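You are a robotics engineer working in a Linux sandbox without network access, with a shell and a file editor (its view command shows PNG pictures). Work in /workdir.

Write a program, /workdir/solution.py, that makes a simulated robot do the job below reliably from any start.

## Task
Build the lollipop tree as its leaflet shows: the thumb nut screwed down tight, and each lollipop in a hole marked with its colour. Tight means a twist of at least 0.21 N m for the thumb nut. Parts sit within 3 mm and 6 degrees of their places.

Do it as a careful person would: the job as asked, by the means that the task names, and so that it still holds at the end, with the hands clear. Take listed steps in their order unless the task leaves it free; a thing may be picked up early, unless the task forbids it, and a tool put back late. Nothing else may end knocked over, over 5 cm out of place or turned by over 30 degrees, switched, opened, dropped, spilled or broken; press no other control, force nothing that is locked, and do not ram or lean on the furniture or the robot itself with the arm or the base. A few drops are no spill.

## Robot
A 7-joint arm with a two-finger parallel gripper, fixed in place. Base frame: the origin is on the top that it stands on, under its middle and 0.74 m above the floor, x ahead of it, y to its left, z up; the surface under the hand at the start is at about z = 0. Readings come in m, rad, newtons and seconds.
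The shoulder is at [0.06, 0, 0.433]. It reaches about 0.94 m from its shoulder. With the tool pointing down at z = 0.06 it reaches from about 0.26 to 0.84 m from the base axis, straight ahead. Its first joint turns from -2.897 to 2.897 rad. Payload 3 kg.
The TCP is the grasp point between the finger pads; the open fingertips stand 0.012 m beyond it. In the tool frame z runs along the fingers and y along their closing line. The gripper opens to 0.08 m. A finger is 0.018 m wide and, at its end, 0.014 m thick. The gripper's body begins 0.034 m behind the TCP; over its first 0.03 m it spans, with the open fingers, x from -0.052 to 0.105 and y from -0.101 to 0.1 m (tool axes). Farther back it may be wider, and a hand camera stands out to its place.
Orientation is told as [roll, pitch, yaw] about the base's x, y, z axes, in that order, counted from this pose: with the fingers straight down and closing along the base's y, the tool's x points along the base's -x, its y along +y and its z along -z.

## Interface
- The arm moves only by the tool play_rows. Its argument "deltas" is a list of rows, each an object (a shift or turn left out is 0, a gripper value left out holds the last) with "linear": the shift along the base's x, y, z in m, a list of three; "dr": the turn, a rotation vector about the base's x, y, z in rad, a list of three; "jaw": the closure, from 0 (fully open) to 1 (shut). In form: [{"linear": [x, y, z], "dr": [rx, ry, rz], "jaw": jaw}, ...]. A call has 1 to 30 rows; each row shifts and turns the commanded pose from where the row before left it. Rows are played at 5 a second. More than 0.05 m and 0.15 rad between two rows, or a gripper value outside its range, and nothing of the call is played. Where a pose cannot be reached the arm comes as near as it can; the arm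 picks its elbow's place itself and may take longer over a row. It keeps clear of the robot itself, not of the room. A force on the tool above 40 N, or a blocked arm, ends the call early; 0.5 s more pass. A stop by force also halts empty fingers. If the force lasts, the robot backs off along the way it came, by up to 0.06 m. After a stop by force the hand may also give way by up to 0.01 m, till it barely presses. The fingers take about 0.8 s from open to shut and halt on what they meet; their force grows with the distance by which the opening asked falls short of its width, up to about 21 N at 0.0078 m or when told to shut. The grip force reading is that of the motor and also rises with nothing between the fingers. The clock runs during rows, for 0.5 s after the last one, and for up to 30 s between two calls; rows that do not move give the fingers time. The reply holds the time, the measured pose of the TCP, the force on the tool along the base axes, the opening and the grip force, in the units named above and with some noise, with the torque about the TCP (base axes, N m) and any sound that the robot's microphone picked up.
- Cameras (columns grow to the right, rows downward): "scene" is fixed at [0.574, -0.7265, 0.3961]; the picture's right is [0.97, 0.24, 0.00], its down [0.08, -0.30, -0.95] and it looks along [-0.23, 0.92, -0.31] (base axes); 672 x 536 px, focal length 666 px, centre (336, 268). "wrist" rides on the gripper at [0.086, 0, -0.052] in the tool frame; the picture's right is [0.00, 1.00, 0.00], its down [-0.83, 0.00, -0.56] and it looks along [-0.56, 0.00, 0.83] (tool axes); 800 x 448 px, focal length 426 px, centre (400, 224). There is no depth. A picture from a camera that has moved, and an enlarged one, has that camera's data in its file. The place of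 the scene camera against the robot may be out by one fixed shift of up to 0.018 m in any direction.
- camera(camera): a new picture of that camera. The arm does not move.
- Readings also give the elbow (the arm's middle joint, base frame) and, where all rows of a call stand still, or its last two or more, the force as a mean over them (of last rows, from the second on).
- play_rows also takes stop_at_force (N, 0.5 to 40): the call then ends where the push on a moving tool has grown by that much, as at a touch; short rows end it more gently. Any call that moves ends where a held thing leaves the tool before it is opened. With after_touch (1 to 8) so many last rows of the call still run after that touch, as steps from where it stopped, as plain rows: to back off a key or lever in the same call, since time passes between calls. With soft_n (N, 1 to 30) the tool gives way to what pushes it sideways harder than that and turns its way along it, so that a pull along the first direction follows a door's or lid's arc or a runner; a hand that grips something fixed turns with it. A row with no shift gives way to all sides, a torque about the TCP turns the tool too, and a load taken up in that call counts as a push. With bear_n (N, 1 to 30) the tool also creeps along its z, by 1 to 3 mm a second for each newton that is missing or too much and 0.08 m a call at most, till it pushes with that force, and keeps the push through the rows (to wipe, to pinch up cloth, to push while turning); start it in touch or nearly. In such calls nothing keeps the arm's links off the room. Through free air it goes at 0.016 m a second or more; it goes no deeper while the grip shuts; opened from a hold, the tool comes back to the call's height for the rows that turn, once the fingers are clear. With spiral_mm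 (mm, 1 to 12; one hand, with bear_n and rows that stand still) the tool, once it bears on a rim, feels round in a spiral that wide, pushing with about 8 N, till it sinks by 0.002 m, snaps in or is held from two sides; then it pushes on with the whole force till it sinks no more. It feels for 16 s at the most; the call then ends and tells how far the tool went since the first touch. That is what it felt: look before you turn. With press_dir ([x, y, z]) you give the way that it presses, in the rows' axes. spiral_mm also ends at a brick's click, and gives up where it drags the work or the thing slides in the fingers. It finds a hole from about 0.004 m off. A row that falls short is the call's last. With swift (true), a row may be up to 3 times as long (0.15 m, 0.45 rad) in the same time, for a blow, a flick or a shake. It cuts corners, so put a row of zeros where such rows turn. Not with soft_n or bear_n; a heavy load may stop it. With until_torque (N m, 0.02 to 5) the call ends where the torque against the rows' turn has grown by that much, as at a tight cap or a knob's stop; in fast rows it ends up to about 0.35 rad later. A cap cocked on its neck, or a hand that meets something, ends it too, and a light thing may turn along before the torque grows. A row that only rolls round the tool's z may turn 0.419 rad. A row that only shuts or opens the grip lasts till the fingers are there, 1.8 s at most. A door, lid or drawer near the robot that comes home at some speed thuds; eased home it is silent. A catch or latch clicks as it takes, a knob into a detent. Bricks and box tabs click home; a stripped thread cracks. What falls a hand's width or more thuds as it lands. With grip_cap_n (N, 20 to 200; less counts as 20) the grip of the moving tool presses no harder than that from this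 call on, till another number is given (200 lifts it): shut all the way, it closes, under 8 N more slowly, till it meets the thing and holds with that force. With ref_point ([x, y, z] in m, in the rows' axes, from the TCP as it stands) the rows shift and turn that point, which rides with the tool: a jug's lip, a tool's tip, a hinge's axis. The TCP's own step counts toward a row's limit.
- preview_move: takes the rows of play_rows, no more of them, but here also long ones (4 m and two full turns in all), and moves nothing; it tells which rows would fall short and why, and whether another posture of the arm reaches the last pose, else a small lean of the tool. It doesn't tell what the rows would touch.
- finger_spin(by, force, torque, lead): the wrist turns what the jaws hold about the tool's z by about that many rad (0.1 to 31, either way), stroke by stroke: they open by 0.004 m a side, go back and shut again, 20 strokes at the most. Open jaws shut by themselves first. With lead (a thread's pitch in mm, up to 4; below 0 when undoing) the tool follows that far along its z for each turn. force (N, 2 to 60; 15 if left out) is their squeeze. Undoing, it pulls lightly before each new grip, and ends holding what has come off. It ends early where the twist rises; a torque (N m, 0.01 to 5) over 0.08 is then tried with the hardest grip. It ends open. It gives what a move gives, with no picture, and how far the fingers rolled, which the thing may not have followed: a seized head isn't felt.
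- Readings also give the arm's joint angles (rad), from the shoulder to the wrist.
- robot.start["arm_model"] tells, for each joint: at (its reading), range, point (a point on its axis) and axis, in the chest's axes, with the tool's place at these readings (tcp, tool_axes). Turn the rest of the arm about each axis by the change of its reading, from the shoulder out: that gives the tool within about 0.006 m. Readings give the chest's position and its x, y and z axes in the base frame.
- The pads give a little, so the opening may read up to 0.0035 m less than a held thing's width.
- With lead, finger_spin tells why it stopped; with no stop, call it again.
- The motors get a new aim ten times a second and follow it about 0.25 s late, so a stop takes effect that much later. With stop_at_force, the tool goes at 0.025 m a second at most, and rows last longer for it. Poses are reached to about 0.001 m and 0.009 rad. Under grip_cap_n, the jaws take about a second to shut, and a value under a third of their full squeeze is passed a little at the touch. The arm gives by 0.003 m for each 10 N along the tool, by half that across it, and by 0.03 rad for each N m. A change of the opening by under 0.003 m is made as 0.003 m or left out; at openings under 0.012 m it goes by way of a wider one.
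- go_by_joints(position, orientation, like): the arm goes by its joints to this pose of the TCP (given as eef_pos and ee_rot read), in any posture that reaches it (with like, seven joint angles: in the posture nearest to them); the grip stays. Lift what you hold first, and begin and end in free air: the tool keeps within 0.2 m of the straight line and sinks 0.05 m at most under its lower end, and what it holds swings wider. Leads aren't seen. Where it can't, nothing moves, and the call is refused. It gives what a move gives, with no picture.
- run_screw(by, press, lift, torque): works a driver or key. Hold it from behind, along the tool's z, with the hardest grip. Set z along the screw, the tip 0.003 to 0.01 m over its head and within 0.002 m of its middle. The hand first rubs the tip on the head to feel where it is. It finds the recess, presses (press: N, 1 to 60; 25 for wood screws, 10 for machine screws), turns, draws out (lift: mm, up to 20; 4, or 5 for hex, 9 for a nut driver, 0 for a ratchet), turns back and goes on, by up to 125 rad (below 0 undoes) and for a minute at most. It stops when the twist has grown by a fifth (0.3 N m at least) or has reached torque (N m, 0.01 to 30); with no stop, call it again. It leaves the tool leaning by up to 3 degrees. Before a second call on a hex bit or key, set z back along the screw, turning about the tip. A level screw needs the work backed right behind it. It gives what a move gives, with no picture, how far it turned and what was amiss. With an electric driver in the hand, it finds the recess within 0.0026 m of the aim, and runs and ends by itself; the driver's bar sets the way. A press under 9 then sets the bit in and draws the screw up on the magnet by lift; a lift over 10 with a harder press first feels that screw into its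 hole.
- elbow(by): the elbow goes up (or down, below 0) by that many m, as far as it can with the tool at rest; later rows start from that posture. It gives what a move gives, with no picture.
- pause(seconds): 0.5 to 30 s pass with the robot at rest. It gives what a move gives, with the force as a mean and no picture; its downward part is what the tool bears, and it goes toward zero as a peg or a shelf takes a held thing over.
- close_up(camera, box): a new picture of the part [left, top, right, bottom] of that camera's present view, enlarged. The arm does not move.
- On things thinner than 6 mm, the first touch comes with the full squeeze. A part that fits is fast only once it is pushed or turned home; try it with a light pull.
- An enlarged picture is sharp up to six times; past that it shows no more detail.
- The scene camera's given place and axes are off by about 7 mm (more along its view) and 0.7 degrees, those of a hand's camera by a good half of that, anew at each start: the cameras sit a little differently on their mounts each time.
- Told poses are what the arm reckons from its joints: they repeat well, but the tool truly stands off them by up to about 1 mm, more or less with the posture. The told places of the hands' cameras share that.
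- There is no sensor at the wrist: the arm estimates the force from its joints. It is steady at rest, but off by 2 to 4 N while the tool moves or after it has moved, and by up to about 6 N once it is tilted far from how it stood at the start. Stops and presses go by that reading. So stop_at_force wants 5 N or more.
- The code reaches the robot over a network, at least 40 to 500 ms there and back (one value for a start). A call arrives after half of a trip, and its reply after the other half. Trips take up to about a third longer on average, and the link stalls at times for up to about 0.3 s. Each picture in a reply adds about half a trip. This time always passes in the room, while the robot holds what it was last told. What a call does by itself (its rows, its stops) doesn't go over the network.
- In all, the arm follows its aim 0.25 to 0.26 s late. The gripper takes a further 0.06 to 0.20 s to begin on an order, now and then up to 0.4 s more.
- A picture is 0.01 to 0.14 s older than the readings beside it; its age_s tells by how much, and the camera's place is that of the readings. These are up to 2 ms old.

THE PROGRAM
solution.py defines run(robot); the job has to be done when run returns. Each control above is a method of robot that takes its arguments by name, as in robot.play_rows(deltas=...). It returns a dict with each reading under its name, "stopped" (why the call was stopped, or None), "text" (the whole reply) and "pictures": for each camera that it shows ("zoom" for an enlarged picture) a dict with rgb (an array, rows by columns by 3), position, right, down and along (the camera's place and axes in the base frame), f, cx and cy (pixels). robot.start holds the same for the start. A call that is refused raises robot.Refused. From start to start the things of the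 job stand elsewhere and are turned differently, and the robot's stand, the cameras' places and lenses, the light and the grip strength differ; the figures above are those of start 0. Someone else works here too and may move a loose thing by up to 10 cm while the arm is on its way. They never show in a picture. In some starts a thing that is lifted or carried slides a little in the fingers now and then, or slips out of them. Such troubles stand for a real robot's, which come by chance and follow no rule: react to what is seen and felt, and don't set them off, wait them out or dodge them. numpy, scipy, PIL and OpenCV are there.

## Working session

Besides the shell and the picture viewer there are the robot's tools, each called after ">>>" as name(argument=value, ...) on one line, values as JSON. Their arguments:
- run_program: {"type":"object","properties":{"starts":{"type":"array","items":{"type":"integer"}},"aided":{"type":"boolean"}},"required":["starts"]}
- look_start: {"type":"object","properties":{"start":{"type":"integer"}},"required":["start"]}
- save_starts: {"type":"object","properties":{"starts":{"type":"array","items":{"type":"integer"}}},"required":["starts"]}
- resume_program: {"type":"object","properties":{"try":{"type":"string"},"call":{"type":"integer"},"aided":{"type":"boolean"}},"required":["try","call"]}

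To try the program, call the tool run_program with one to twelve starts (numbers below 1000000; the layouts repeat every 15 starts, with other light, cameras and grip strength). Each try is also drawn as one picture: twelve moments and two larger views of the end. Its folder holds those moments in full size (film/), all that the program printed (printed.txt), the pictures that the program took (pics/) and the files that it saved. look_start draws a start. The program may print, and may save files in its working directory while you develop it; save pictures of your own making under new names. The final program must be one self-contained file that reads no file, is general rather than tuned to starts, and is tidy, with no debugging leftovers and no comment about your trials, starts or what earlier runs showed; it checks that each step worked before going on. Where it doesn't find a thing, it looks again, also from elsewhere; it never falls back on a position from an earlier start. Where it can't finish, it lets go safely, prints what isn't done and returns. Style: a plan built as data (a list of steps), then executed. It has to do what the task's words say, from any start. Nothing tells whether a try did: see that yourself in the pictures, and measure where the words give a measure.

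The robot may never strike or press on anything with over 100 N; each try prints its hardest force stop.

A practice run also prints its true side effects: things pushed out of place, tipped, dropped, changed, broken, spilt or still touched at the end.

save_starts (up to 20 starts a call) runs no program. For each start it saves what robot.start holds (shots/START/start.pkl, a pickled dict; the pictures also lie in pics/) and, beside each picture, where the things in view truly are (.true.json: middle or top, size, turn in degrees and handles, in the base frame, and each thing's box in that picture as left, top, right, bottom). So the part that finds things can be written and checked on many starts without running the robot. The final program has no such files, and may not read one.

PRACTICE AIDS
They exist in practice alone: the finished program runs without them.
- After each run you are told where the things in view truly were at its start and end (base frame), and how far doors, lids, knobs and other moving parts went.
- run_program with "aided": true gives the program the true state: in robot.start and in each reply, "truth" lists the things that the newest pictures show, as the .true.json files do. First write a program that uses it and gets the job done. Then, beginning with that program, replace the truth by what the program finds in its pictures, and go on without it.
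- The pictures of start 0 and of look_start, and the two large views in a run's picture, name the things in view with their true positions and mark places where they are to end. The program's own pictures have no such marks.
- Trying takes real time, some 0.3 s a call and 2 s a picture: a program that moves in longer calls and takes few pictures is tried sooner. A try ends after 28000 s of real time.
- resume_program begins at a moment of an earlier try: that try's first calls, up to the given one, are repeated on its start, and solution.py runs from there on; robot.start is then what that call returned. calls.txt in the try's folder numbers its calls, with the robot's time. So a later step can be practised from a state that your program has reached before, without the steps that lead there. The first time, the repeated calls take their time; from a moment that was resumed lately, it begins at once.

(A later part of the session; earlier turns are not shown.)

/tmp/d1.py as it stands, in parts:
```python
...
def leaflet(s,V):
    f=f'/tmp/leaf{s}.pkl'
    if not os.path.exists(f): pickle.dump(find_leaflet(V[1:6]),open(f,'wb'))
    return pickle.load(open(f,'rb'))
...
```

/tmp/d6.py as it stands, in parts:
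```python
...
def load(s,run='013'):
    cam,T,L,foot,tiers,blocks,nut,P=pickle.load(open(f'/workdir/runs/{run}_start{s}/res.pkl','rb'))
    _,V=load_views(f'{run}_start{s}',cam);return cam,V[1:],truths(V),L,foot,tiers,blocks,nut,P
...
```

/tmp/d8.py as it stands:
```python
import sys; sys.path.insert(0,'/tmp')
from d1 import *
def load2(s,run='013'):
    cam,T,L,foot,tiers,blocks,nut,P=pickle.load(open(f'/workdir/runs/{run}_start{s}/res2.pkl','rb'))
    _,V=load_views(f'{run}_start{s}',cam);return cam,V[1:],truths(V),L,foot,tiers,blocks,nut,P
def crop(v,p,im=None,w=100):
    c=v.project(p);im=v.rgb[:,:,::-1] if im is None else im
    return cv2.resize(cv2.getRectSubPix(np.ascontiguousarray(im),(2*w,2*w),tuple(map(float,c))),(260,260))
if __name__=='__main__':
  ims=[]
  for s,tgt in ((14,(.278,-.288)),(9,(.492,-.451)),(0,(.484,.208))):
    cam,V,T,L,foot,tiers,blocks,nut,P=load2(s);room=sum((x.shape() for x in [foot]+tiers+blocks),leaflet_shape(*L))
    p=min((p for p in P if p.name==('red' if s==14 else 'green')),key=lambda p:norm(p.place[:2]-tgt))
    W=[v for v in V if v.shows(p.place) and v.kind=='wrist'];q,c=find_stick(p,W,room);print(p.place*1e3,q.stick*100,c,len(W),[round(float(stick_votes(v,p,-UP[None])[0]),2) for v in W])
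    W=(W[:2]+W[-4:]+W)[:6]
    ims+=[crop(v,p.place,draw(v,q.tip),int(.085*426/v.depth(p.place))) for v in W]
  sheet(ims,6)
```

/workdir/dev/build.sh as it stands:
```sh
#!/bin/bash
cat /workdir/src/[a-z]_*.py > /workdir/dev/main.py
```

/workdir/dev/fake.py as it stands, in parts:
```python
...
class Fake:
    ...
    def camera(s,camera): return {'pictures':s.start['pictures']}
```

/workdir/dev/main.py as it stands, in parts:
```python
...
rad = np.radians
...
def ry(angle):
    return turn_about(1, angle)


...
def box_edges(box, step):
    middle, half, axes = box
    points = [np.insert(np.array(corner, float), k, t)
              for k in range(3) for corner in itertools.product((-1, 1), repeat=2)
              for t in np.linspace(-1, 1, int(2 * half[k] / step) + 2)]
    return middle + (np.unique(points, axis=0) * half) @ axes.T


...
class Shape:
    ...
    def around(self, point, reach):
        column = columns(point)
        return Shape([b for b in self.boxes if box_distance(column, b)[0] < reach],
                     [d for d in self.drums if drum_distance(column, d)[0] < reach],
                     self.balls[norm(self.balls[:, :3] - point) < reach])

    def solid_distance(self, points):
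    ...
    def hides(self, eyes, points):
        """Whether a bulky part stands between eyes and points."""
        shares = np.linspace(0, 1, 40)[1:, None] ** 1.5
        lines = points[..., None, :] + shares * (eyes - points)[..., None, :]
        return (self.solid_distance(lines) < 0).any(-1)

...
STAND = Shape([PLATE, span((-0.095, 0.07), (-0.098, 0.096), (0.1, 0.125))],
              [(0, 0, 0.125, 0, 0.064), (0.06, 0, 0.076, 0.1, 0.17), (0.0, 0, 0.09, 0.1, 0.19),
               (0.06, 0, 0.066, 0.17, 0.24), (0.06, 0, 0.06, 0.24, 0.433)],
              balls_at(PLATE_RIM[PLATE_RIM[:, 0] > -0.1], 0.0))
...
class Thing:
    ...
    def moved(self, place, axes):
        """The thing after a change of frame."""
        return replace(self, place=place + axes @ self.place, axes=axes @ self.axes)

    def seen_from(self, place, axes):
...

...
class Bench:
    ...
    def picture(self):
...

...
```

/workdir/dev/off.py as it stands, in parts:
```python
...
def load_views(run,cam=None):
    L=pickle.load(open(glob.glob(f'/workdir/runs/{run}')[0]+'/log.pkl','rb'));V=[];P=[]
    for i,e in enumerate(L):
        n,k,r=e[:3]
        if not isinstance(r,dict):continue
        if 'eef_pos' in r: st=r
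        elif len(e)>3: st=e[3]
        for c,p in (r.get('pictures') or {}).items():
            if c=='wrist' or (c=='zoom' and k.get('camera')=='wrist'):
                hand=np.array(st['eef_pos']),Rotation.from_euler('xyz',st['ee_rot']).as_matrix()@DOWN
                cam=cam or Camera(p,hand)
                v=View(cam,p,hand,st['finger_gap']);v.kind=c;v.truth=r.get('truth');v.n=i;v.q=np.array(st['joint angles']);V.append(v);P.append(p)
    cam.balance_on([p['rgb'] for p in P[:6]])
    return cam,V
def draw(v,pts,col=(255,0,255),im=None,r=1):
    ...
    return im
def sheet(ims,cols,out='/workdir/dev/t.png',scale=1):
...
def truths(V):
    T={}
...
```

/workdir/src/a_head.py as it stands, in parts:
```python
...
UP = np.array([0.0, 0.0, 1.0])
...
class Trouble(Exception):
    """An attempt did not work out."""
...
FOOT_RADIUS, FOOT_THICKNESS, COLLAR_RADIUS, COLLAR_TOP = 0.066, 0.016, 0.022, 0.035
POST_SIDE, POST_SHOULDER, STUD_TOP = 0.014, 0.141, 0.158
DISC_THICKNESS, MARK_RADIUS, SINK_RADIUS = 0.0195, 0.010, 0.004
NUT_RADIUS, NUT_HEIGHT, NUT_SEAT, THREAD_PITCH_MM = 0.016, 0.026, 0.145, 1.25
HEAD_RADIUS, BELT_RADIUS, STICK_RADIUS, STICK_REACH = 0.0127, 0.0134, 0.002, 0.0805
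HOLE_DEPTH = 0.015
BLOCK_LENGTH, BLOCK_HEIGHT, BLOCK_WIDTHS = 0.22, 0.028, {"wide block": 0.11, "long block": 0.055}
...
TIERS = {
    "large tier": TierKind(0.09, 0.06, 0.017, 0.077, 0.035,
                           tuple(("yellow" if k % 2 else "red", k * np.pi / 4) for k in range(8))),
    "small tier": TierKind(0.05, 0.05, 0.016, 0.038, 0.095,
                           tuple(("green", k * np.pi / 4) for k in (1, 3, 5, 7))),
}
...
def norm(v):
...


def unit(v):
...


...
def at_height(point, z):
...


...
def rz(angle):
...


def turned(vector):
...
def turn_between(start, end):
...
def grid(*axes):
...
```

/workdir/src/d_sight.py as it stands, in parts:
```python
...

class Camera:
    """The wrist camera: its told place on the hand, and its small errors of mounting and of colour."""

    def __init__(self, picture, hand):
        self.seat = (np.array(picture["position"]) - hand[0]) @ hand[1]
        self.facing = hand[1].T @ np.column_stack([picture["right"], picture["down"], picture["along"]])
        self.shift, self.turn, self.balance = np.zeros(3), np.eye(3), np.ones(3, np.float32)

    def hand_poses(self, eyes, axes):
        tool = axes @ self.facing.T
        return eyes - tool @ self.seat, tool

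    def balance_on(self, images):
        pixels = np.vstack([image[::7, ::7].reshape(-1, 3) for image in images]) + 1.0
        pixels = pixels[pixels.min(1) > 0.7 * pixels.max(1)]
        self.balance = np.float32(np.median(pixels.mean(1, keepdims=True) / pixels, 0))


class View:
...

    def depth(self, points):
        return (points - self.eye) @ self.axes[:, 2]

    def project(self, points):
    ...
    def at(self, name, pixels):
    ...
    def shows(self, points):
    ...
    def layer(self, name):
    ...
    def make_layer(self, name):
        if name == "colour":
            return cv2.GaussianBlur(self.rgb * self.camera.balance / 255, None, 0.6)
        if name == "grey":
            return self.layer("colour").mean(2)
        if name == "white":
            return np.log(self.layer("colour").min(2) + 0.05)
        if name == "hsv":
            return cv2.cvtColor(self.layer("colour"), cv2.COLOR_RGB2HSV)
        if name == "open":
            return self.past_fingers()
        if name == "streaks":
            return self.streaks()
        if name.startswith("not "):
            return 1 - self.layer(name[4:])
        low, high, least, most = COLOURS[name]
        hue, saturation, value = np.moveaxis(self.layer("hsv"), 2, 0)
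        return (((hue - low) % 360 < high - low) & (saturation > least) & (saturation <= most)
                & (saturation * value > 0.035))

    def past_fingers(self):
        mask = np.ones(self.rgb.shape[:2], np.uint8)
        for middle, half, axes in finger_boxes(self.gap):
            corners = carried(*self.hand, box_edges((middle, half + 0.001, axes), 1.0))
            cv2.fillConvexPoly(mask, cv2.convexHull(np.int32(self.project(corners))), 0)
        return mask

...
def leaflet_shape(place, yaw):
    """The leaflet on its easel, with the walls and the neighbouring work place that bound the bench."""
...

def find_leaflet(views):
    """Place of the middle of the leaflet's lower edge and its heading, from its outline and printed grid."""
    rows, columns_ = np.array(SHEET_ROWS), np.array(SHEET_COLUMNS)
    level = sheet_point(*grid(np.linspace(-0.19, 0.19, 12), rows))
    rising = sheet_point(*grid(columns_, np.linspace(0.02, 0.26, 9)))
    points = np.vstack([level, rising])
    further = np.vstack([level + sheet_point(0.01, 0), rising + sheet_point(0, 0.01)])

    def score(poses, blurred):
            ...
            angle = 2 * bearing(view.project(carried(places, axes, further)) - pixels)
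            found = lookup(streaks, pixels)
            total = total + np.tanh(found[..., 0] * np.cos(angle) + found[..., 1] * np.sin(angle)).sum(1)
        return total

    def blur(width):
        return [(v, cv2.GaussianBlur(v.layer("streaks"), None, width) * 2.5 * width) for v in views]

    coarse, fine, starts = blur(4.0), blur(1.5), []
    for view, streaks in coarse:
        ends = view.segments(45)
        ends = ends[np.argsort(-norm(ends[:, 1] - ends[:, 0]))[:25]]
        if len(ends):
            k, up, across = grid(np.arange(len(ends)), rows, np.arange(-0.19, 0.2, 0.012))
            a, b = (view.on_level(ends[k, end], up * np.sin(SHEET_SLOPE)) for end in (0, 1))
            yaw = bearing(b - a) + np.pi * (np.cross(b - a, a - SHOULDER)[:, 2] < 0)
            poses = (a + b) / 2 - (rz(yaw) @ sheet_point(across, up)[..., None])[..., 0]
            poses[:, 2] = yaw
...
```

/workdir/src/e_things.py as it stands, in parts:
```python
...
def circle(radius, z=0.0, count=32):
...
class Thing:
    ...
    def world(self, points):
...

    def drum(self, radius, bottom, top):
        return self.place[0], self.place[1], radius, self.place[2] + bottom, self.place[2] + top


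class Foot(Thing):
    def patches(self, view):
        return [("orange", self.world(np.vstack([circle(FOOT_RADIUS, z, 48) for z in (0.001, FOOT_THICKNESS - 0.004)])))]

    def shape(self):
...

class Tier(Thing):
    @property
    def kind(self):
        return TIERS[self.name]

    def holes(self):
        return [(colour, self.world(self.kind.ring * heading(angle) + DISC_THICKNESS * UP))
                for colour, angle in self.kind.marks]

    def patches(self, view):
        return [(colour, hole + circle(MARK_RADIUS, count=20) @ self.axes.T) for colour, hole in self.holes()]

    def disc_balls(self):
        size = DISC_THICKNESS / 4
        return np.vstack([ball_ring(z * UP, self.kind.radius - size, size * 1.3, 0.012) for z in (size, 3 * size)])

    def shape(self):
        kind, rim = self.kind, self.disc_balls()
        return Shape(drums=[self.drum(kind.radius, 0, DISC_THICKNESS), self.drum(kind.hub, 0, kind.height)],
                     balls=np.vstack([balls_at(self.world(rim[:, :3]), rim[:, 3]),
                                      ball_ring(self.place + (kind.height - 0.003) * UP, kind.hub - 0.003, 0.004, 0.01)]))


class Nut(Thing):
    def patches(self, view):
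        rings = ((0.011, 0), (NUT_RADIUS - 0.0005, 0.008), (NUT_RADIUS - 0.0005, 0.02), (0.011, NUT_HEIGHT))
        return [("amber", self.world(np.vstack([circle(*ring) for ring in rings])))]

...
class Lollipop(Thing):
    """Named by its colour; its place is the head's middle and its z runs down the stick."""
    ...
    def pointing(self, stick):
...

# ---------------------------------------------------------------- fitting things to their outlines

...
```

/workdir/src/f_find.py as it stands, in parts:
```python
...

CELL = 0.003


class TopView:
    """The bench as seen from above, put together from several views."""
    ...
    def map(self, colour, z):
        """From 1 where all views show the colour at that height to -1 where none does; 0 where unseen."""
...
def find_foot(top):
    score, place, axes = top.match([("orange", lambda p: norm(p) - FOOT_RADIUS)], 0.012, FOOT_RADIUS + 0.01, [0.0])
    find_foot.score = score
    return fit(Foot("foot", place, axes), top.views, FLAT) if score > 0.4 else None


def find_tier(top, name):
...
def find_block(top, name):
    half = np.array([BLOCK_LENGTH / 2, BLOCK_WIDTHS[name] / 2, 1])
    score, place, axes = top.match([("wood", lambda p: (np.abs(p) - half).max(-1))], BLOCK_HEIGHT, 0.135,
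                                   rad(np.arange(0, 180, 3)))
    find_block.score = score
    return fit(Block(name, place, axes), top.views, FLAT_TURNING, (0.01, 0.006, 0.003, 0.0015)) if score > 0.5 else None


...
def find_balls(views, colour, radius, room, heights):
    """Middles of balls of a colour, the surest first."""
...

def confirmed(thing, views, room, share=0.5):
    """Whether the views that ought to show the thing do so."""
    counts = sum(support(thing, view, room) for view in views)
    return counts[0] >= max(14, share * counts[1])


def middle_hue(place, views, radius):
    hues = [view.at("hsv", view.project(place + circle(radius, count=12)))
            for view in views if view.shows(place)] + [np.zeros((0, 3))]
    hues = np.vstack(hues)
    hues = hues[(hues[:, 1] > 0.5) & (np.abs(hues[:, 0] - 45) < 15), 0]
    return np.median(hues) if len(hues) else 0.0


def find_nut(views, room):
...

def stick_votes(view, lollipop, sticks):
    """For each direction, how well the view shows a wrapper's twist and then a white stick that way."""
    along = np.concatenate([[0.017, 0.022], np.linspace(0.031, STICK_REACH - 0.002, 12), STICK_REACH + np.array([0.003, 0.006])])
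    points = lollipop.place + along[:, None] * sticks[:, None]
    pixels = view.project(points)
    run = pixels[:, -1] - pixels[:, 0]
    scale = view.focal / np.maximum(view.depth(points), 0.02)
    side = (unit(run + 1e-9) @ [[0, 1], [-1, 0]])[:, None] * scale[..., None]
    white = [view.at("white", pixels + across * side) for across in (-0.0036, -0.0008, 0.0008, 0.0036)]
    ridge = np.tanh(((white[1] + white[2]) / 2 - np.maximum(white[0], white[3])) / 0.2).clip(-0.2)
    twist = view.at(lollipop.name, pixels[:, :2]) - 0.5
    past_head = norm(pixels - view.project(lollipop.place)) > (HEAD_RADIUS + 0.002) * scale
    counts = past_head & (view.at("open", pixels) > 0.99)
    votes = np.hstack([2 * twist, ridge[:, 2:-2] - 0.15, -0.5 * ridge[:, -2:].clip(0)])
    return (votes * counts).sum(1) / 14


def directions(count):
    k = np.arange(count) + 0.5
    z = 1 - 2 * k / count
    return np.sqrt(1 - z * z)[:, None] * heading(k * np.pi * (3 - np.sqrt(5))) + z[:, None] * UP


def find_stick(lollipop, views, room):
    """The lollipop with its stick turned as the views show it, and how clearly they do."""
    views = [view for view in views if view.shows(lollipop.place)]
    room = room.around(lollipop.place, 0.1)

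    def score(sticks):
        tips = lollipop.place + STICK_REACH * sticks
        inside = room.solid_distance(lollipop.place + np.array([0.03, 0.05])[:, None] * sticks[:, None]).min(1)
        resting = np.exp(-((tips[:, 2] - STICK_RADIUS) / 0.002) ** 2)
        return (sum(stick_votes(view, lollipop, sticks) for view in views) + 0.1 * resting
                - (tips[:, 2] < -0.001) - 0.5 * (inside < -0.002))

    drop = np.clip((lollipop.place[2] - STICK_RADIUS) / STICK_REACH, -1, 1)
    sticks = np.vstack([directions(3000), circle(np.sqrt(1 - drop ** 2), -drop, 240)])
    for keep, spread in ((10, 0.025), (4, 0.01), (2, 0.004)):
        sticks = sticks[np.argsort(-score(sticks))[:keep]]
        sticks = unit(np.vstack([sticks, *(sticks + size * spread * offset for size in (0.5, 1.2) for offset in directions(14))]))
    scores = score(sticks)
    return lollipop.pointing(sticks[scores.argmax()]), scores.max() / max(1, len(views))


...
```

View /workdir/dev/t.png

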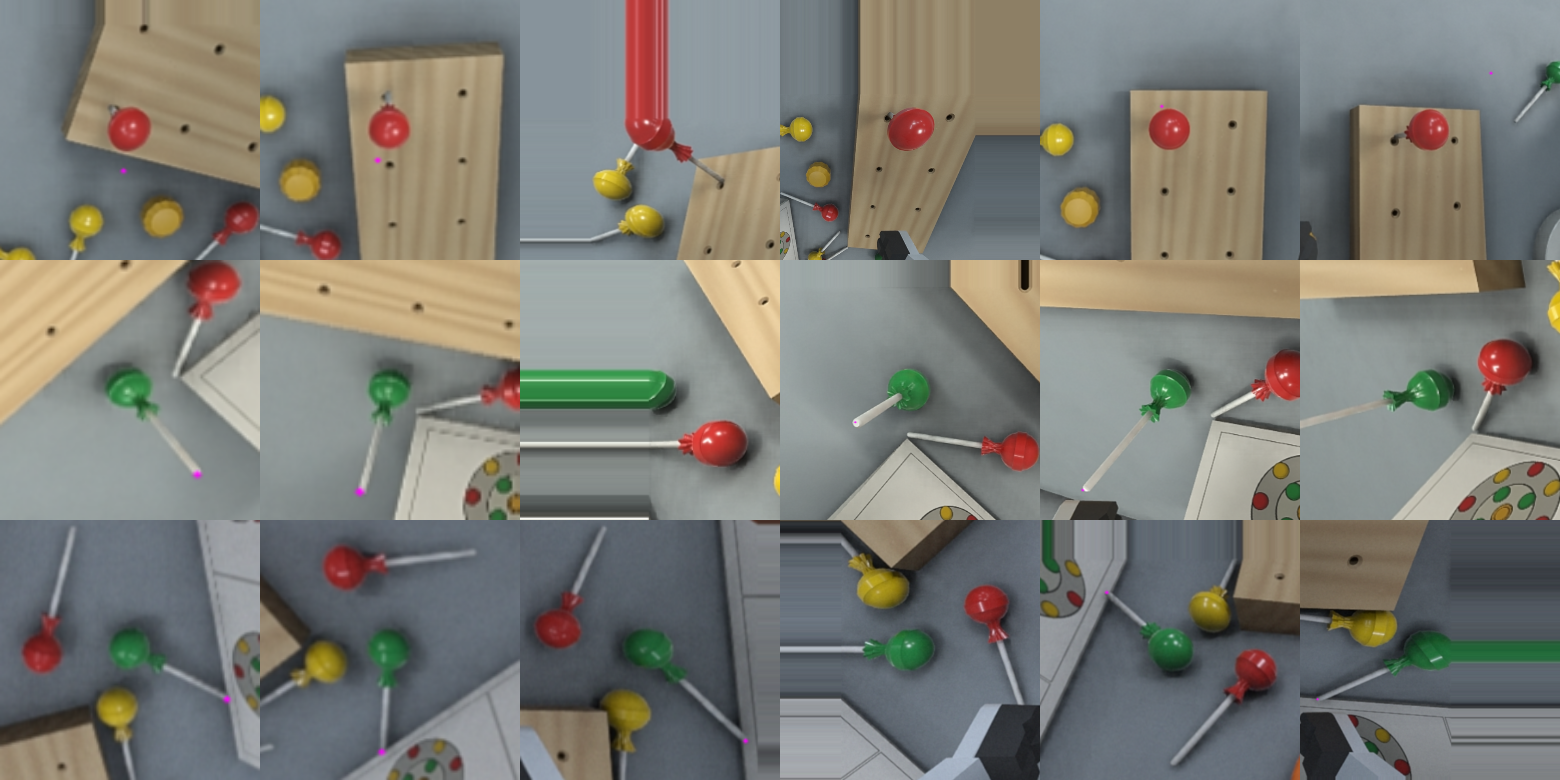

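```bash
cd /workdir; python - <<'E'
p='src/d_sight.py';s=open(p).read()
a=s.index('class Camera:');b=s.index('    def depth(self, points)')
s=s[:a]+'''def told_pose(picture):
    return np.array(picture["position"]), np.column_stack([picture["right"], picture["down"], picture["along"]])


class Camera:
    """The wrist camera: its told place on the hand, and its small errors of mounting and of colour."""

    def __init__(self, picture, place, axes):
        eye, facing = told_pose(picture)
        self.seat, self.facing = (eye - place) @ axes, axes.T @ facing
        self.focal, self.centre = picture["f"], np.array([picture["cx"], picture["cy"]])
        self.drift, self.level, self.shift, self.turn = np.zeros(3), 0.0, np.zeros(3), np.eye(3)
        self.balance = np.ones(3, np.float32)

    def seat_on(self, views):
        """Makes the camera's told places agree with the hand's readings."""
        matrix = np.vstack([np.hstack([view.reading[1], np.eye(3)]) for view in views])
        offsets = np.concatenate([view.told[0] - view.reading[0] for view in views])
        solution = np.linalg.lstsq(matrix, offsets, rcond=None)[0]
        self.seat, self.drift = solution[:3], solution[3:]
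        self.facing = Rotation.from_matrix([view.reading[1].T @ view.told[1] for view in views]).mean().as_matrix()

    def balance_on(self, views):
        pixels = np.vstack([view.rgb[::7, ::7].reshape(-1, 3) for view in views]) + 1.0
        pixels = pixels[pixels.min(1) > 0.7 * pixels.max(1)]
        self.balance = np.float32(np.median(pixels.mean(1, keepdims=True) / pixels, 0))

    def hand_poses(self, eyes, axes):
        tool = axes @ self.facing.T
        return eyes - tool @ self.seat, tool

    def border(self, points):
        """How many pixels inside the picture's edge points of the tool's frame lie."""
        local = ((points - self.seat) @ self.facing - self.shift) @ self.turn
        return (self.centre - np.abs(self.focal * local[..., :2] / np.maximum(local[..., 2:], 0.005))).min(-1)


class View:
    """One picture of the wrist camera, with the hand's readings when it was taken."""

    def __init__(self, camera, picture, reading, gap):
        self.camera, self.told, self.reading, self.gap = camera, told_pose(picture), reading, gap
        self.focal, self.centre = picture["f"], np.array([picture["cx"], picture["cy"]])
        self.rgb, self.layers = picture["rgb"], {}
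        self.size = np.array(self.rgb.shape[1::-1])

    @property
    def mount(self):
        return self.told[0] - self.camera.drift + self.camera.level * UP

    @property
    def hand(self):
        return self.camera.hand_poses(self.mount, self.told[1])

    @property
    def eye(self):
        return self.mount + self.told[1] @ self.camera.shift

    @property
    def axes(self):
        return self.told[1] @ self.camera.turn

'''+s[b:]
s=s.replace('''        if name == "white":
            return np.log(self.layer("colour").min(2) + 0.05)
''','''        if name == "tone":
            return np.log(self.layer("colour") + 0.08)
''')
s=s.replace("box_edges((middle, half + 0.001, axes), 1.0))","box_edges((middle, half + 0.0005, axes), 1.0))")
# leaflet refinement from a guess
s=s.replace('def find_leaflet(views):','def find_leaflet(views, guess=None):')
s=s.replace('''    coarse, fine, starts = blur(4.0), blur(1.5), []
    for view, streaks in coarse:''','''    coarse, fine, starts = blur(4.0), blur(1.5), [] if guess is None else [[(*guess[0][:2], guess[1])]]
    for view, streaks in coarse if guess is None else ():''')
open(p,'w').write(s)

p='src/e_things.py';s=open(p).read()
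s=s.replace('''    def drum(self, radius, bottom, top):
        return self.place[0], self.place[1], radius, self.place[2] + bottom, self.place[2] + top
''','''    def drum(self, radius, bottom, top):
        return self.place[0], self.place[1], radius, self.place[2] + bottom, self.place[2] + top

    def outlines(self, view):
        return [(colour, *outline(view, points)) for colour, points in self.patches(view)
                if view.depth(points).min() > 0.02]
''')
s=s.replace('''class Tier(Thing):
''','''class Post(Thing):
    def patches(self, view):
        return [("not any orange", self.world(rz(np.pi / 4) .dot(circle(POST_SIDE / np.sqrt(2), POST_SHOULDER, 4).T).T))]


class Tier(Thing):
''').replace("self.world(rz(np.pi / 4) .dot(circle(POST_SIDE / np.sqrt(2), POST_SHOULDER, 4).T).T)","self.world(circle(POST_SIDE / np.sqrt(2), POST_SHOULDER, 4) @ rz(np.pi / 4))")
a=s.index('# ---------------------------------------------------------------- fitting')
s=s[:a]+'''class WholeLollipop(Lollipop):
    """A lollipop from near by, where the sides and the end of its stick can be measured too."""

    def outlines(self, view):
        sight = unit(self.tip - view.eye)
        side = unit(np.cross(self.stick, sight))
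        front = np.cross(self.stick, side) * np.sign(self.stick @ sight)
        middles = self.place + np.linspace(0.035, STICK_REACH - 0.004, 10)[:, None] * self.stick
        end = self.tip + STICK_RADIUS * (0.9 * front + np.linspace(-0.45, 0.45, 6)[:, None] * side)
        points = np.vstack([middles + STICK_RADIUS * side, middles - STICK_RADIUS * side, end])
        run = unit(view.project(self.tip) - view.project(middles[0]))
        across = np.array([run[1], -run[0]])
        across *= np.sign(across @ (view.project(self.tip + 0.001 * side) - view.project(self.tip)))
        return super().outlines(view) + [("tone", points, np.repeat([across, -across, run], [10, 10, 6], 0))]


# ---------------------------------------------------------------- fitting things to their outlines

FLAT, FLAT_TURNING, FREE, UPRIGHT, ANYHOW = (0, 1), (0, 1, 5), (0, 1, 2), (0, 1, 2, 5), (0, 1, 2, 3, 4, 5)
WIDE, NEAR, FINE = (0.01, 0.006, 0.003, 0.0015), (0.004, 0.0025, 0.0015, 0.001), (0.0015, 0.001, 0.0007)


def outline(view, points):
    """Points round the outline of a convex patch, and the outward direction of each in the picture."""
    pixels, count = view.project(points), max(len(points), 40 * (len(points) < 16))
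    corners = cv2.convexHull(np.float32(pixels), returnPoints=False).ravel()
    corners = np.append(corners, corners[0])
    sides = np.diff(pixels[corners], axis=0)
    walked = np.concatenate([[0], np.cumsum(norm(sides) + 1e-9)])
    where = np.interp((np.arange(count) + 0.5) / count * walked[-1], walked, np.arange(len(walked)))
    k, share = where.astype(int), (where % 1)[:, None]
    return (points[corners[k]] * (1 - share) + points[corners[k + 1]] * share,
            unit(sides[k] @ [[0, -1], [1, 0]] + 1e-12))


def edge_offsets(view, thing, reach):
    """Where the thing's outline should be, the pixels it moves per metre, and how far off it is (nan: not there)."""
    found = [np.zeros((0, 7))]
    for colour, points, normals in thing.outlines(view):
        pixels, depths = view.project(points), np.maximum(view.depth(points), 0.02)
        width = max(1.5, reach * view.focal / depths.mean())
        step = max(0.5, width / 16)
        offsets = step * np.arange(-int(width / step) - 4, int(width / step) + 5)
        line = pixels[:, None] + offsets[:, None] * normals[:, None]
        summed = np.cumsum(view.at(colour, line), 1)
        inner, outer = (summed[:, 4:-4] - summed[:, :-8]) / 4, (summed[:, 8:] - summed[:, 4:-4]) / 4
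        contrast = norm(inner - outer) if colour == "tone" else inner - outer
        rows, best = np.arange(len(line)), (contrast * (1 - 0.3 * np.abs(offsets[4:-4]) / width)).argmax(1)
        edge = offsets[4:-4][best] + step * (0.5 if colour == "tone" else 4 * (inner + outer)[rows, best] - 3.5)
        edge[contrast[rows, best] < (0.07 if colour == "tone" else 0.6)] = np.nan
        local = np.column_stack([normals * view.focal, -((pixels - view.centre) * normals).sum(1)])
        near = pixels[:, None] + np.array([-2, 0, 2])[:, None] * normals[:, None]
        visible = (view.at("open", near).min(1) > 0.99) & (view.at("open", line[rows, best + 8]) > 0.99)
        found.append(np.column_stack([points, local @ view.axes.T / depths[:, None], edge])[visible])
    found = np.vstack(found)
    return found[:, :3], found[:, 3:6], found[:, 6]


def edge_equations(view, thing, reach):
    """For each edge found: how a shift, a turn and a swelling of the thing move it, its offset and its scale."""
    points, slopes, offsets = edge_offsets(view, thing, reach)
    points, slopes, offsets = (a[np.isfinite(offsets)] for a in (points, slopes, offsets))
    return (np.column_stack([slopes, np.cross(points - thing.place, slopes), norm(slopes)]), offsets,
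            np.maximum(1.2, 0.5 * reach * norm(slopes)), points)


def robust_solve(matrix, offsets, scales, priors, start):
    """Least squares that ignores offsets far beyond their scale; the priors say how large the unknowns may be."""
    offsets, solution = offsets + matrix @ start, start
    for widen in (4, 3, 2, 1.5, 1, 1):
        weights = np.maximum(0, 1 - ((offsets - matrix @ solution) / (widen * scales)) ** 2) ** 2
        weighted = matrix.T * weights / (0.4 * scales) ** 2
        solution = np.linalg.solve(weighted @ matrix + np.diag(np.asarray(priors) ** -2.0), weighted @ offsets)
    return solution


def nudged(thing, freedoms, amounts):
    change = np.zeros(6)
    change[list(freedoms)] = amounts
    return replace(thing, place=thing.place + change[:3], axes=turned(change[3:]) @ thing.axes)


def fit(thing, views, freedoms, reaches=NEAR, doubt=(0.01, 0.2)):
    """The thing moved, in the given freedoms and by about doubt (metres, radians), onto its outline in the views."""
    priors = np.append(np.repeat(doubt, 3)[list(freedoms)], 0.00025)
    change, fitted = np.zeros(len(priors)), thing
    for reach in reaches:
        matrix, offsets, scales, _ = map(np.concatenate, zip(*(edge_equations(v, fitted, reach) for v in views)))
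        change = robust_solve(matrix[:, [*freedoms, 6]], offsets, scales, priors, np.append(change[:-1], 0))
        fitted = nudged(thing, freedoms, change[:-1])
    return fitted


def support(thing, view, room=None, reach=0.0015):
    """How many points of the thing's outline a view confirms, and how many it ought to show."""
    points, _, offsets = edge_offsets(view, thing, reach)
    if room is not None and len(points):
        offsets = offsets[~room.hides(view.eye, points)]
    return np.array([np.isfinite(offsets).sum(), len(offsets)])


def confirmed(thing, views, room=None, share=0.5, least=12):
    """Whether the views that ought to show the thing do so."""
    counts = sum(support(thing, view, room) for view in views)
    return counts[0] >= max(least, share * counts[1])


def calibrate(camera, things, views, reaches):
    """Finds the camera's errors of mounting and the table's level from things that stood still in the views."""
    for reach in reaches:
        starts = np.cumsum([7 + 3 * len(views)] + [len(freedoms) + 1 for _, freedoms in things])
        equations = []
        for (j, view), (k, (thing, freedoms)) in itertools.product(enumerate(views), enumerate(things)):
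            matrix, offsets, scales, points = edge_equations(view, thing, reach)
            block, slopes = np.zeros((len(offsets), starts[-1])), matrix[:, :3]
            block[:, :3] = -slopes @ view.told[1]
            block[:, 3:6] = -np.cross(points - view.eye, slopes) @ view.told[1]
            block[:, 6] = -slopes[:, 2]
            block[:, 7 + 3 * j:10 + 3 * j] = -slopes
            block[:, starts[k]:starts[k + 1]] = matrix[:, [*freedoms, 6]]
            equations.append((block, offsets, scales))
        priors = [0.005] * 3 + [0.01] * 3 + [0.0007] + [0.00025] * 3 * len(views)
        priors += [prior for _, freedoms in things for prior in [0.1] * len(freedoms) + [0.0003]]
        change = robust_solve(*map(np.concatenate, zip(*equations)), priors, np.zeros(starts[-1]))
        camera.shift, camera.turn = camera.shift + change[:3], turned(change[3:6]) @ camera.turn
        camera.level += change[6]
        things = [(nudged(thing, freedoms, change[starts[k]:starts[k + 1] - 1]), freedoms)
                  for k, (thing, freedoms) in enumerate(things)]
'''
s=s.replace("circle(MARK_RADIUS, count=20)","circle(MARK_RADIUS, count=24)").replace("[(colour, hole + circle","[(colour, hole + circle")
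s=s.replace("circle(FOOT_RADIUS, z, 48)","circle(FOOT_RADIUS, z, 40)").replace("np.vstack([circle(*ring) for ring in rings])","np.vstack([circle(*ring, 20) for ring in rings])")
open(p,'w').write(s)

p='src/f_find.py';s=open(p).read()
a=s.index('def confirmed');b=s.index('def middle_hue');s=s[:a]+s[b:]
for n in('foot','tier','block'): s=s.replace(f'    find_{n}.score = score\n','')
s=s.replace('top.views, FLAT) if score','top.views, FLAT, WIDE) if score').replace("FLAT_TURNING, (0.01, 0.006, 0.003, 0.0015))","FLAT_TURNING, WIDE)")
a=s.index('def stick_votes');b=s.index('def directions')
s=s[:a]+'''def stick_votes(view, lollipop, sticks, hidden):
    """For each direction, how well the view shows a wrapper's twist and then a white stick that way."""
    points = lollipop.place + STATIONS[:, None] * sticks[:, None]
    pixels = view.project(points)
    scale = view.focal / np.maximum(view.depth(points), 0.02)
    side = (unit(pixels[:, -1] - pixels[:, 0] + 1e-9) @ [[0, 1], [-1, 0]])[:, None] * scale[..., None]
    left, a, b, right = (view.at("tone", pixels + across * side) for across in (-0.0036, -0.0007, 0.0007, 0.0036))
    middle = (a + b) / 2
    lighter = middle.min(-1) - np.maximum(left.min(-1), right.min(-1))
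    unlike = np.minimum(norm(middle - left), norm(middle - right)) - 0.5 * norm(left - right) - np.ptp(middle, axis=-1)
    ridge = np.tanh(np.maximum(lighter, 0.35 * unlike) / 0.15).clip(0)
    twist = view.at(lollipop.name, pixels[:, :2]) - 0.5
    past_head = norm(pixels - view.project(lollipop.place)) > (HEAD_RADIUS + 0.002) * scale
    votes = np.hstack([3 * twist, ridge[:, 2:-2] - 0.15, -ridge[:, -2:]])
    return (votes * (past_head & ~hidden & (view.at("open", pixels) > 0.99))).sum(1) / 15


'''+s[b:]
s=s.replace('CELL = 0.003\n','''CELL = 0.003
STATIONS = np.concatenate([[0.017, 0.022], np.linspace(0.031, STICK_REACH - 0.0015, 12),
                           STICK_REACH + np.array([0.003, 0.006])])
''')
a=s.index('def find_stick')
s=s[:a]+'''def best_direction(score, sticks):
    for keep, spread in ((10, 0.025), (4, 0.01), (2, 0.004)):
        sticks = sticks[np.argsort(-score(sticks))[:keep]]
        sticks = unit(np.vstack([sticks] + [sticks + size * spread * offset
                                            for size in (0.5, 1.2) for offset in directions(14)]))
    return sticks[score(sticks).argmax()]


def find_stick(lollipop, views, room):
    """The lollipop with its stick turned as the views show it and as it can rest."""
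    views = sorted((v for v in views if v.shows(lollipop.place)), key=lambda v: norm(v.eye - lollipop.place))[:6]
    room = room.around(lollipop.place, 0.1)
    aloft = min(lollipop.place[2], room.solid_distance(lollipop.place)) > HEAD_RADIUS + 0.02

    def score(sticks):
        tips = lollipop.place + STICK_REACH * sticks
        inside = room.solid_distance(lollipop.place + STATIONS[:, None] * sticks[:, None]) < -0.002
        resting = 3 * (sticks[:, 2] < -0.99) if aloft else np.exp(-((tips[:, 2] - STICK_RADIUS) / 0.002) ** 2)
        return (sum(stick_votes(view, lollipop, sticks, inside) for view in views) + 0.1 * resting
                - 2 * (tips[:, 2] < -0.001) - 0.5 * inside[:, :7].any(1))

    drop = np.clip((lollipop.place[2] - STICK_RADIUS) / STICK_REACH, -1, 1)
    return lollipop.pointing(best_direction(score, np.vstack([directions(2500), circle(np.sqrt(1 - drop ** 2), -drop, 240)])))


def find_heads(views, room):
    found = []
    for colour in ("red", "yellow", "green"):
        for place in find_balls(views, colour, HEAD_RADIUS, room, np.arange(HEAD_HEIGHT, 0.2, 0.004)):
            head = fit(Lollipop(colour, place, np.eye(3)), views, FREE)
            if head.place[2] < HEAD_HEIGHT + 0.004:
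                head = fit(replace(head, place=at_height(head.place, HEAD_HEIGHT)), views, FLAT)
            if (all(norm(head.place - other.place) > 0.02 for other in found) and confirmed(head, views, room)
                    and (colour != "yellow" or middle_hue(head.place, views, 0.005) > 43)):
                found.append(head)
    return found
'''
open(p,'w').write(s)
p='src/a_head.py';s=open(p).read()
s=s.replace('HOLE_DEPTH = 0.015','HEAD_HEIGHT, HOLE_DEPTH = 0.0129, 0.015').replace("0.0127, 0.0134, 0.002, 0.0805","0.0127, 0.0134, 0.0019, 0.0805")
open(p,'w').write(s)
p='dev/off.py';s=open(p).read()
s=s.replace("Camera(p,hand)","Camera(p,*hand)").replace("cam.balance_on([p['rgb'] for p in P[:6]])","cam.balance_on(V[1:6])")
open(p,'w').write(s)
E
dev/build.sh
cat > /tmp/e1.py <<'E'
import sys; sys.path.insert(0,'/tmp')
from d1 import *
def process(s,run='01[12]',show=True):
    cam,A=load_views(f'{run}_start{s}');T=truths(A[:12]);V=A[1:12];L=leaflet(s,A);fx=leaflet_shape(*L)+STAND
    t0=time.time();cam.seat_on(V)
    top=TopView(V,L,fx)
    calibrate(cam,[(find_foot(top),FLAT)]+[(find_block(top,n),FLAT_TURNING) for n in BLOCK_WIDTHS],V,(0.02,0.012,0.006,0.003))
    L=find_leaflet(V,L);fx=leaflet_shape(*L)+STAND
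    top=TopView(V,L,fx)
    foot=find_foot(top);tiers=[find_tier(top,n) for n in TIERS];blocks=[find_block(top,n) for n in BLOCK_WIDTHS]
    room=sum((x.shape() for x in [foot]+tiers+blocks),fx)
    P=find_heads(V,room)
    calibrate(cam,[(t,FLAT_TURNING) for t in tiers]+[(p,FREE if p.place[2]>.02 else FLAT) for p in P],V,(0.003,0.002,0.0015))
    tiers=[fit(t,V,FLAT_TURNING) for t in tiers];foot=fit(foot,V,FLAT);blocks=[fit(t,V,FLAT_TURNING) for t in blocks]
    P=[find_stick(p,V,room) for p in find_heads(V,room)]
    nut=find_nut(V,room)
    def err(x,name):
        t=[t for t in T if name in t['name']];return '%s'%((x.place[:2]-t[0]['centre'][:2])*1e3) if x and t else 'none'
    e=[min(norm(p.place+.0335*p.stick-t['centre']) for t in T if t['name']==p.name+' lollipop')*1e3 for p in P]
    if show: print(s,'%.0fs'%(time.time()-t0),'foot',err(foot,'foot'),'tiers',err(tiers[0],'large'),err(tiers[1],'small'),'nut',err(nut,'nut'),'blk',err(blocks[0],'wide'),err(blocks[1],'long'),len(P),'cal',cam.shift*1e3,'lev %.1f'%(cam.level*1e3),'err',np.array(e))
    return cam,T,L,foot,tiers,blocks,nut,P
if __name__=='__main__':
  for s in map(int,sys.argv[1:]): pickle.dump(process(s),open(f'/workdir/dev/world{s}.pkl','wb'))
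E
(python /tmp/e1.py 0 1 2 3 4 5 6 7 > /tmp/o1 2>&1 & python /tmp/e1.py 8 9 10 11 12 13 14 > /tmp/o2 2>&1; wait; cat /tmp/o1 /tmp/o2)
```

```text
0 12s foot [-0.7 -0.2] tiers [-0.6 -0.5] [-0.6 -0.6] nut [-0.7  0.1] blk none none 12 cal [-1.6  0.2 -3.4] lev -1.0 err [1.5 1.6 1.3 1.1 1.3 1.4 0.9 1.3 1.5 1.  0.8 0.9]
1 13s foot [0.3 1.1] tiers [0.1 1.1] [0.5 1.7] nut [0.7 1.1] blk none none 12 cal [-1.7 -2.5  2.1] lev -0.7 err [1.3 1.8 0.6 1.1 1.  1.8 1.3 1.3 0.9 1.6 0.9 1.2]
2 14s foot [-0.2  0.2] tiers [-0.3  0.6] [0.  0.6] nut [0.5 1.1] blk none none 12 cal [-2.4  0.6 -6.4] lev -2.1 err [1.4 0.9 1.2 0.7 1.  0.8 0.8 0.6 0.6 0.7 1.1 0.8]
3 14s foot [ 0.4 -0.7] tiers [ 1.5 -0.7] [ 1.1 -0.8] nut [1.4 0. ] blk none none 12 cal [ 2.9 -2.9 -0.9] lev -0.4 err [1.5 1.1 0.9 1.5 2.2 1.6 2.4 2.2 1.1 1.4 1.5 1.5]
4 15s foot [0.9 0.1] tiers [ 0.7 -0.4] [0.1 0. ] nut [ 0.4 -0. ] blk [ 0.5 -0. ] [0.3 0.1] 12 cal [3.2 4.  1.1] lev -0.6 err [0.7 0.9 0.8 2.1 1.2 0.5 0.4 0.9 0.6 1.  0.5 0.6]
5 13s foot [-0.1  0.7] tiers [-0.7 -0. ] [-0.2  0.5] nut [-0.3  0.3] blk none none 12 cal [0.7 5.5 1.6] lev -1.3 err [0.6 1.1 1.2 1.2 1.1 0.9 0.6 1.3 1.  1.3 1.5 1.1]
6 13s foot [ 2.2 -0.4] tiers [ 1.6 -0.7] [ 1.6 -0.4] nut [ 2.2 -0.3] blk none none 12 cal [-1.  -3.2 10.9] lev -0.0 err [3.  2.9 3.4 2.2 2.9 3.9 1.4 3.1 2.6 1.8 2.8 2.6]
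7 13s foot [-0.8  1. ] tiers [-0.4  0.6] [0.  0.7] nut [0.1 1.4] blk [-0.3  0.7] [ 0.2 -0.1] 12 cal [-3.5 -0.4  5.6] lev -1.1 err [0.7 1.5 0.5 1.2 1.  1.1 1.1 1.2 1.  1.1 1.7 0.7]
8 12s foot [-0.5 -1.8] tiers [ 0.2 -0.9] [-0.4 -0.6] nut [-1.  -0.3] blk none none 12 cal [ 1.7  0.4 -1.4] lev -1.3 err [1.6 1.3 1.7 1.6 2.  1.3 1.6 1.5 1.8 1.2 1.4 1.5]
9 14s foot [-0.3  0.9] tiers [-0.2  0.4] [-0.4  1.2] nut [-0.6  1.5] blk none none 12 cal [-1.3 -1.5 -3.9] lev -2.3 err [1.3 0.9 1.7 0.8 2.7 1.6 1.2 1.8 0.7 1.5 1.7 2. ]
10 14s foot [ 0.6 -0.4] tiers [0.3 0.2] [0.2 0.1] nut [-0.5 -0.6] blk none none 12 cal [-3.7 -1.3 -3.6] lev -0.7 err [0.7 1.  0.6 1.  1.9 0.5 1.  0.6 1.1 0.5 0.7 1. ]
11 15s foot [-0.4 -1.2] tiers [-0.1 -1.4] [-0.7 -0.8] nut [-0.2 -1.2] blk none none 13 cal [1.1 2.1 0. ] lev -0.1 err [  1.9   1.6   2.    2.7   2.2   2.7   2.    2.9   2.4   2.4   2.9   2.5 218.5]
12 12s foot [0.5 1.4] tiers [0.2 0.6] [0.6 0.7] nut [-0.3  0.7] blk none none 12 cal [ 2.7 -0.6 -0.8] lev -1.4 err [1.5 0.7 1.3 1.  0.4 1.1 1.  1.6 0.5 0.7 0.8 1.6]
13 13s foot [-0.8  1.7] tiers [-0.3  1.3] [-0.4  1.3] nut [0.  2.1] blk none none 12 cal [-1.2 -0.2  3.4] lev -1.2 err [1.9 2.1 1.8 2.5 1.8 1.3 1.2 0.9 1.9 1.3 1.2 1.2]
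14 13s foot [-0.2 -0.1] tiers [-0.1 -0.5] [ 0.1 -0.7] nut [-1.5  0.2] blk [-0.4 -0.7] [-0.4 -1.2] 12 cal [ 1.  -0.2 -5.6] lev -1.9 err [1.9 1.2 1.6 1.6 1.6 1.6 0.9 1.8 1.9 1.1 1.6 1.8]
```

```bash
cd /workdir; cat > /tmp/e2.py <<'E'
import sys; sys.path.insert(0,'/tmp')
from d8 import *
cam,T,L,foot,tiers,blocks,nut,P=pickle.load(open('/workdir/dev/world11.pkl','rb'));_,V=load_views('012_start11',cam);V=V[1:]
room=sum((x.shape() for x in [foot]+tiers+blocks),leaflet_shape(*L)+STAND)
p=P[-1];print(p.name,p.place*1e3,(p.place-L[0])@rz(L[1])*1e3,[support(p,v,room) for v in V])
print([tuple(sum(support(p,v,room) for v in V)) for p in P])
# in-hand data from the earlier physical test
cam,V=load_views('009_start8')
for v in V: print(v.n,v.kind,v.gap,v.hand[0]*1e3,end=' ; ')
cam,V=load_views('006_start8');print()
for v in V: print(v.n,v.kind,v.gap,v.hand[0]*1e3,end=' ; ')
E
python /tmp/e2.py | sed 's/np.int64//g; s/array//g'
```

```text
green [ 116.8 -460.7   12.9] [ 188.8 -408.3   12.9] [([7, 7]), ([6, 6]), ([0, 0]), ([0, 0]), ([0, 0]), ([0, 0]), ([0, 0]), ([9, 9]), ([10, 14]), ([3, 6]), ([0, 0])]
[((174), (188)), ((146), (160)), ((146), (160)), ((109), (123)), ((177), (192)), ((145), (160)), ((131), (145)), ((87), (96)), ((144), (160)), ((116), (128)), ((113), (128)), ((132), (141)), ((35), (42))]
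4 wrist 0.0403 [ 783.2 -217.5   75.4] ; 6 wrist 0.0403 [ 783.  -217.3   15.8] ; 8 wrist 0.026 [ 783.5 -217.5   15.5] ; 10 wrist 0.026 [ 783.4 -217.3   96.3] ; 11 zoom 0.026 [ 783.3 -217.2   96.1] ; 15 wrist 0.026 [448.2 -34.3 199. ] ; 16 zoom 0.026 [448.2 -34.3 199.1] ; 18 wrist 0.026 [448.8 -34.3 178.5] ; 21 wrist 0.04 [483.4 -38.8 207. ] ; 27 wrist 0.04 [124.9 339.5  76.1] ; 29 wrist 0.04 [125.9 339.4  15.9] ; 31 wrist 0.0258 [125.9 339.4  15.9] ; 33 wrist 0.0258 [125.2 339.2  95.5] ; 34 zoom 0.0258 [125.2 339.2  95.5] ; 41 wrist 0.0255 [ 402.4 -110.6  138.2] ; 42 zoom 0.0255 [ 402.4 -110.6  138.2] ; 44 wrist 0.0255 [ 402.9 -110.5  117.7] ; 47 wrist 0.0396 [ 399.9 -144.9  148. ] ; 54 wrist 0.0396 [233.7 283.3  76.2] ; 56 wrist 0.0396 [233.1 283.8  16.3] ; 58 wrist 0.0251 [232.6 283.7  16.3] ; 60 wrist 0.0251 [232.7 283.7  97.3] ; 61 zoom 0.0251 [232.8 283.7  97.1] ; 65 wrist 0.0251 [356.7  30.9 139.7] ; 66 zoom 0.0251 [356.6  30.9 139.7] ; 68 wrist 0.0251 [356.8  30.9 118.6] ; 71 wrist 0.04 [338.   53.9 155.7] ; 
0 wrist 0.08 [506.5 238.2 301.4] ; 4 wrist 0.06 [257.8 130.7 118. ] ; 6 wrist 0.06 [258.1 131.1  48.3] ; 8 wrist 0.0357 [258.2 131.   48.3] ; 10 wrist 0.0357 [257.1 131.3 228.4] ; 13 wrist 0.0357 [409.1 -30.1 216.3] ; 16 wrist 0.0357 [408.7 -30.1 172.6] ; 18 wrist 0.0357 [409.  -30.3  83.5] ; 22 wrist 0.0598 [454.5 -26.8 142.1] ; 26 wrist 0.0598 [ 483.7 -198.   108.5] ; 28 wrist 0.0598 [ 484.2 -198.1   38.7] ; 30 wrist 0.0315 [ 484.3 -198.2   38.5] ; 32 wrist 0.0315 [ 484.1 -198.6  218.2] ; 35 wrist 0.0315 [409.  -30.1 206.6] ; 38 wrist 0.0315 [409.3 -30.4 163.1] ; 40 wrist 0.0313 [409.7 -30.9 133.5] ; 44 wrist 0.0603 [452.1 -45.1 193.2] ; 47 wrist 0.0603 [ 547.5 -366.9   79.5] ; 50 wrist 0.0304 [ 548.  -366.7   16.2] ; 54 wrist 0.0301 [407.9 -29.7 181.9] ; 57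 wrist 0.0301 [408.3 -30.6 168.7] ; 59 wrist 0.0474 [409.5 -30.6 165.9] ; 61 wrist 0.0474 [409.4 -30.7 163.9] ; 63 wrist 0.0474 [408.  -30.9 162.5] ; 66 wrist 0.0603 [407.5 -31.1 242.9] ; 
```

```bash
cd /workdir; python - <<'E'
p='src/f_find.py';s=open(p).read()
s=s.replace('''            if (all(norm(head.place - other.place) > 0.02 for other in found) and confirmed(head, views, room)
                    and (colour''','''            if (all(norm(head.place - other.place) > 0.02 for other in found) and confirmed(head, views, room)
                    and room.solid_distance(head.place) > HEAD_RADIUS / 2
                    and (colour''')
s+='''

def find_held_lollipop(view, held):
    """The lollipop between the fingers, measured afresh; both poses are in the tool's frame."""
    expected = held.moved(*view.hand)
    head = fit(expected, [view], FREE, (0.006, 0.003, 0.0015, 0.001), (0.004, 0))
    if not confirmed(head, [view], share=0.4, least=6):
        raise Trouble("the lollipop is not between the fingers")
    if norm(head.place - expected.place) < 0.0025:
        head = fit(expected, [view], FREE, NEAR, (0.0006, 0))

    def score(sticks):
        return (stick_votes(view, head, sticks, np.zeros((len(sticks), len(STATIONS)), bool))
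                - 0.15 * np.minimum(norm(sticks - expected.stick), 0.4))

    pitch, sideways = grid(rad(np.arange(-40, 41, 1.0)), rad(np.arange(-8, 9, 1.0)))
    rough = head.pointing(best_direction(score, (view.hand[1] @ ry(pitch) @ rz(sideways)) @ held.stick))
    whole = fit(WholeLollipop(rough.name, rough.place, rough.axes), [view], ANYHOW, (0.0025, 0.0015, 0.001, 0.0006),
                (0.0004, 0.03))
    return Lollipop(whole.name, whole.place, whole.axes).seen_from(*view.hand)
'''
open(p,'w').write(s)
E
dev/build.sh
cat > /tmp/e3.py <<'E'
import sys; sys.path.insert(0,'/tmp')
from d8 import *
cam,T,L,foot,tiers,blocks,nut,P=pickle.load(open('/workdir/dev/world8.pkl','rb'));bal=cam.balance
_,V=load_views('009_start8',cam);cam.balance=bal;W={v.n:v for v in V};ims=[]
for g,ns in ((8,(10,15,18)),(31,(33,41,44)),(58,(60,65,68))):
    p=min(P,key=lambda p:norm(p.place-W[g].hand[0]));held=p.seen_from(*W[g].hand)
    print(p.name,'expected',held.place*1e3,held.tip*1e3)
    for n in ns:
        v=W[n];t=time.time();h=find_held_lollipop(v,held);w=h.moved(*v.hand);wl=WholeLollipop(w.name,w.place,w.axes)
        loose=fit(held.moved(*v.hand),[v],FREE,(0.006, 0.003, 0.0015, 0.001), (0.004, 0)).seen_from(*v.hand)
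        print('  ',n,h.place*1e3,h.tip*1e3,'loose',loose.place*1e3,support(wl,v,None,.0006),'%.2f'%(time.time()-t))
        im=np.uint8(np.clip(v.rgb[:,:,::-1]*1.4,0,255))
        for c,pts,_ in wl.outlines(v): draw(v,pts,im=im)
        ims.append(im[:,250:550])
sheet(ims,5)
_,V=load_views('006_start8',cam);cam.balance=bal;W={v.n:v for v in V};ims=[]
for t,g,ns in ((tiers[0],8,(4,10,13,18)),(tiers[1],30,(26,32,35,40)),(nut,50,(47,50,54,57))):
    held=t.seen_from(*W[g].hand)
    for n in ns:
        v=W[n];e=held.moved(*v.hand) if n>=g else t
        f=fit(e,[v],ANYHOW if t is not nut and n>=g else FREE,NEAR,(.004,.1));print(t.name,n,(f.place-e.place)*1e3,np.degrees(turn_between(e.axes,f.axes)),support(f,v,None,.001))
        im=v.rgb[:,:,::-1].copy()
        for c,pts,_ in f.outlines(v): draw(v,pts,im=im,r=2)
        ims.append(im)
sheet(ims,4,'/workdir/dev/t2.png',.48)
E
python /tmp/e3.py
```

```text
green expected [1.  0.1 1.6] [71.6 13.4 38. ]
   10 [0.3 0.2 1. ] [69.8 13.7 39.4] loose [-1.1  0.2  2.7] [33 36] 0.08
   15 [-4.2  0.   3.5] [30.  14.5 74.9] loose [-3.5 -0.   4.4] [22 38] 0.07
   18 [-4.  -0.1  3.4] [26.4 14.8 76.5] loose [-3.4 -0.   4.2] [19 37] 0.07
yellow expected [-1.1 -0.4  1.2] [66.6 16.6 41.2]
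   33 [-3.7  0.4  4.2] [68.3 13.8 37.6] loose [-3.9  0.3  4.4] [35 37] 0.06
   41 [-5.4  0.1  4.3] [54.2 14.8 56.3] loose [-5.   0.   4.7] [26 38] 0.06
   44 [-5.6  0.2  4.2] [25.1 14.4 77.2] loose [-5.1 -0.   4.8] [26 36] 0.07
red expected [-1.9  0.4  1.2] [57.1 -2.1 55.9]
   60 [-1.3  0.1  1.9] [58.  -1.  56.3] loose [-1.2  0.1  1.8] [33 36] 0.07
   65 [-1.5  0.   1.6] [62.2 -0.8 50.9] loose [-0.   0.   0.2] [32 35] 0.07
   68 [-2.1  0.3  0.9] [12.8 -1.7 80. ] loose [-2.   0.4  1.7] [25 35] 0.07
large tier 4 [ 0.1  0.5 -0. ] [0. 0. 0.] [77 77]
large tier 10 [-0.   0.7 -0.3] [-0.1  0.1  0.1] [109 109]
large tier 13 [-0.1  0.6 -0.2] [-0.1  0.   0. ] [109 109]
large tier 18 [-0.   0.6 -0.1] [ 0.  -0.1  0. ] [109 109]
small tier 26 [ 0.1  0.4 -0.2] [0. 0. 0.] [72 72]
small tier 32 [ 0.2  0.3 -0.4] [-0.3 -0.1  0.1] [40 43]
small tier 35 [ 0.   0.5 -0.8] [0.2 0.7 0.1] [40 43]
small tier 40 [-0.2  0.4 -0.5] [-0.4  0.4  2.4] [39 42]
nut 47 [-1.1  0.6 -0.7] [0. 0. 0.] [78 80]
nut 50 [-2.7  0.8  1.7] [0. 0. 0.] [21 22]
nut 54 [-2.   0.3  1.1] [-0.  0.  0.] [22 22]
nut 57 [-2.3  0.3  1.1] [ 0.  0. -0.] [22 22]
```

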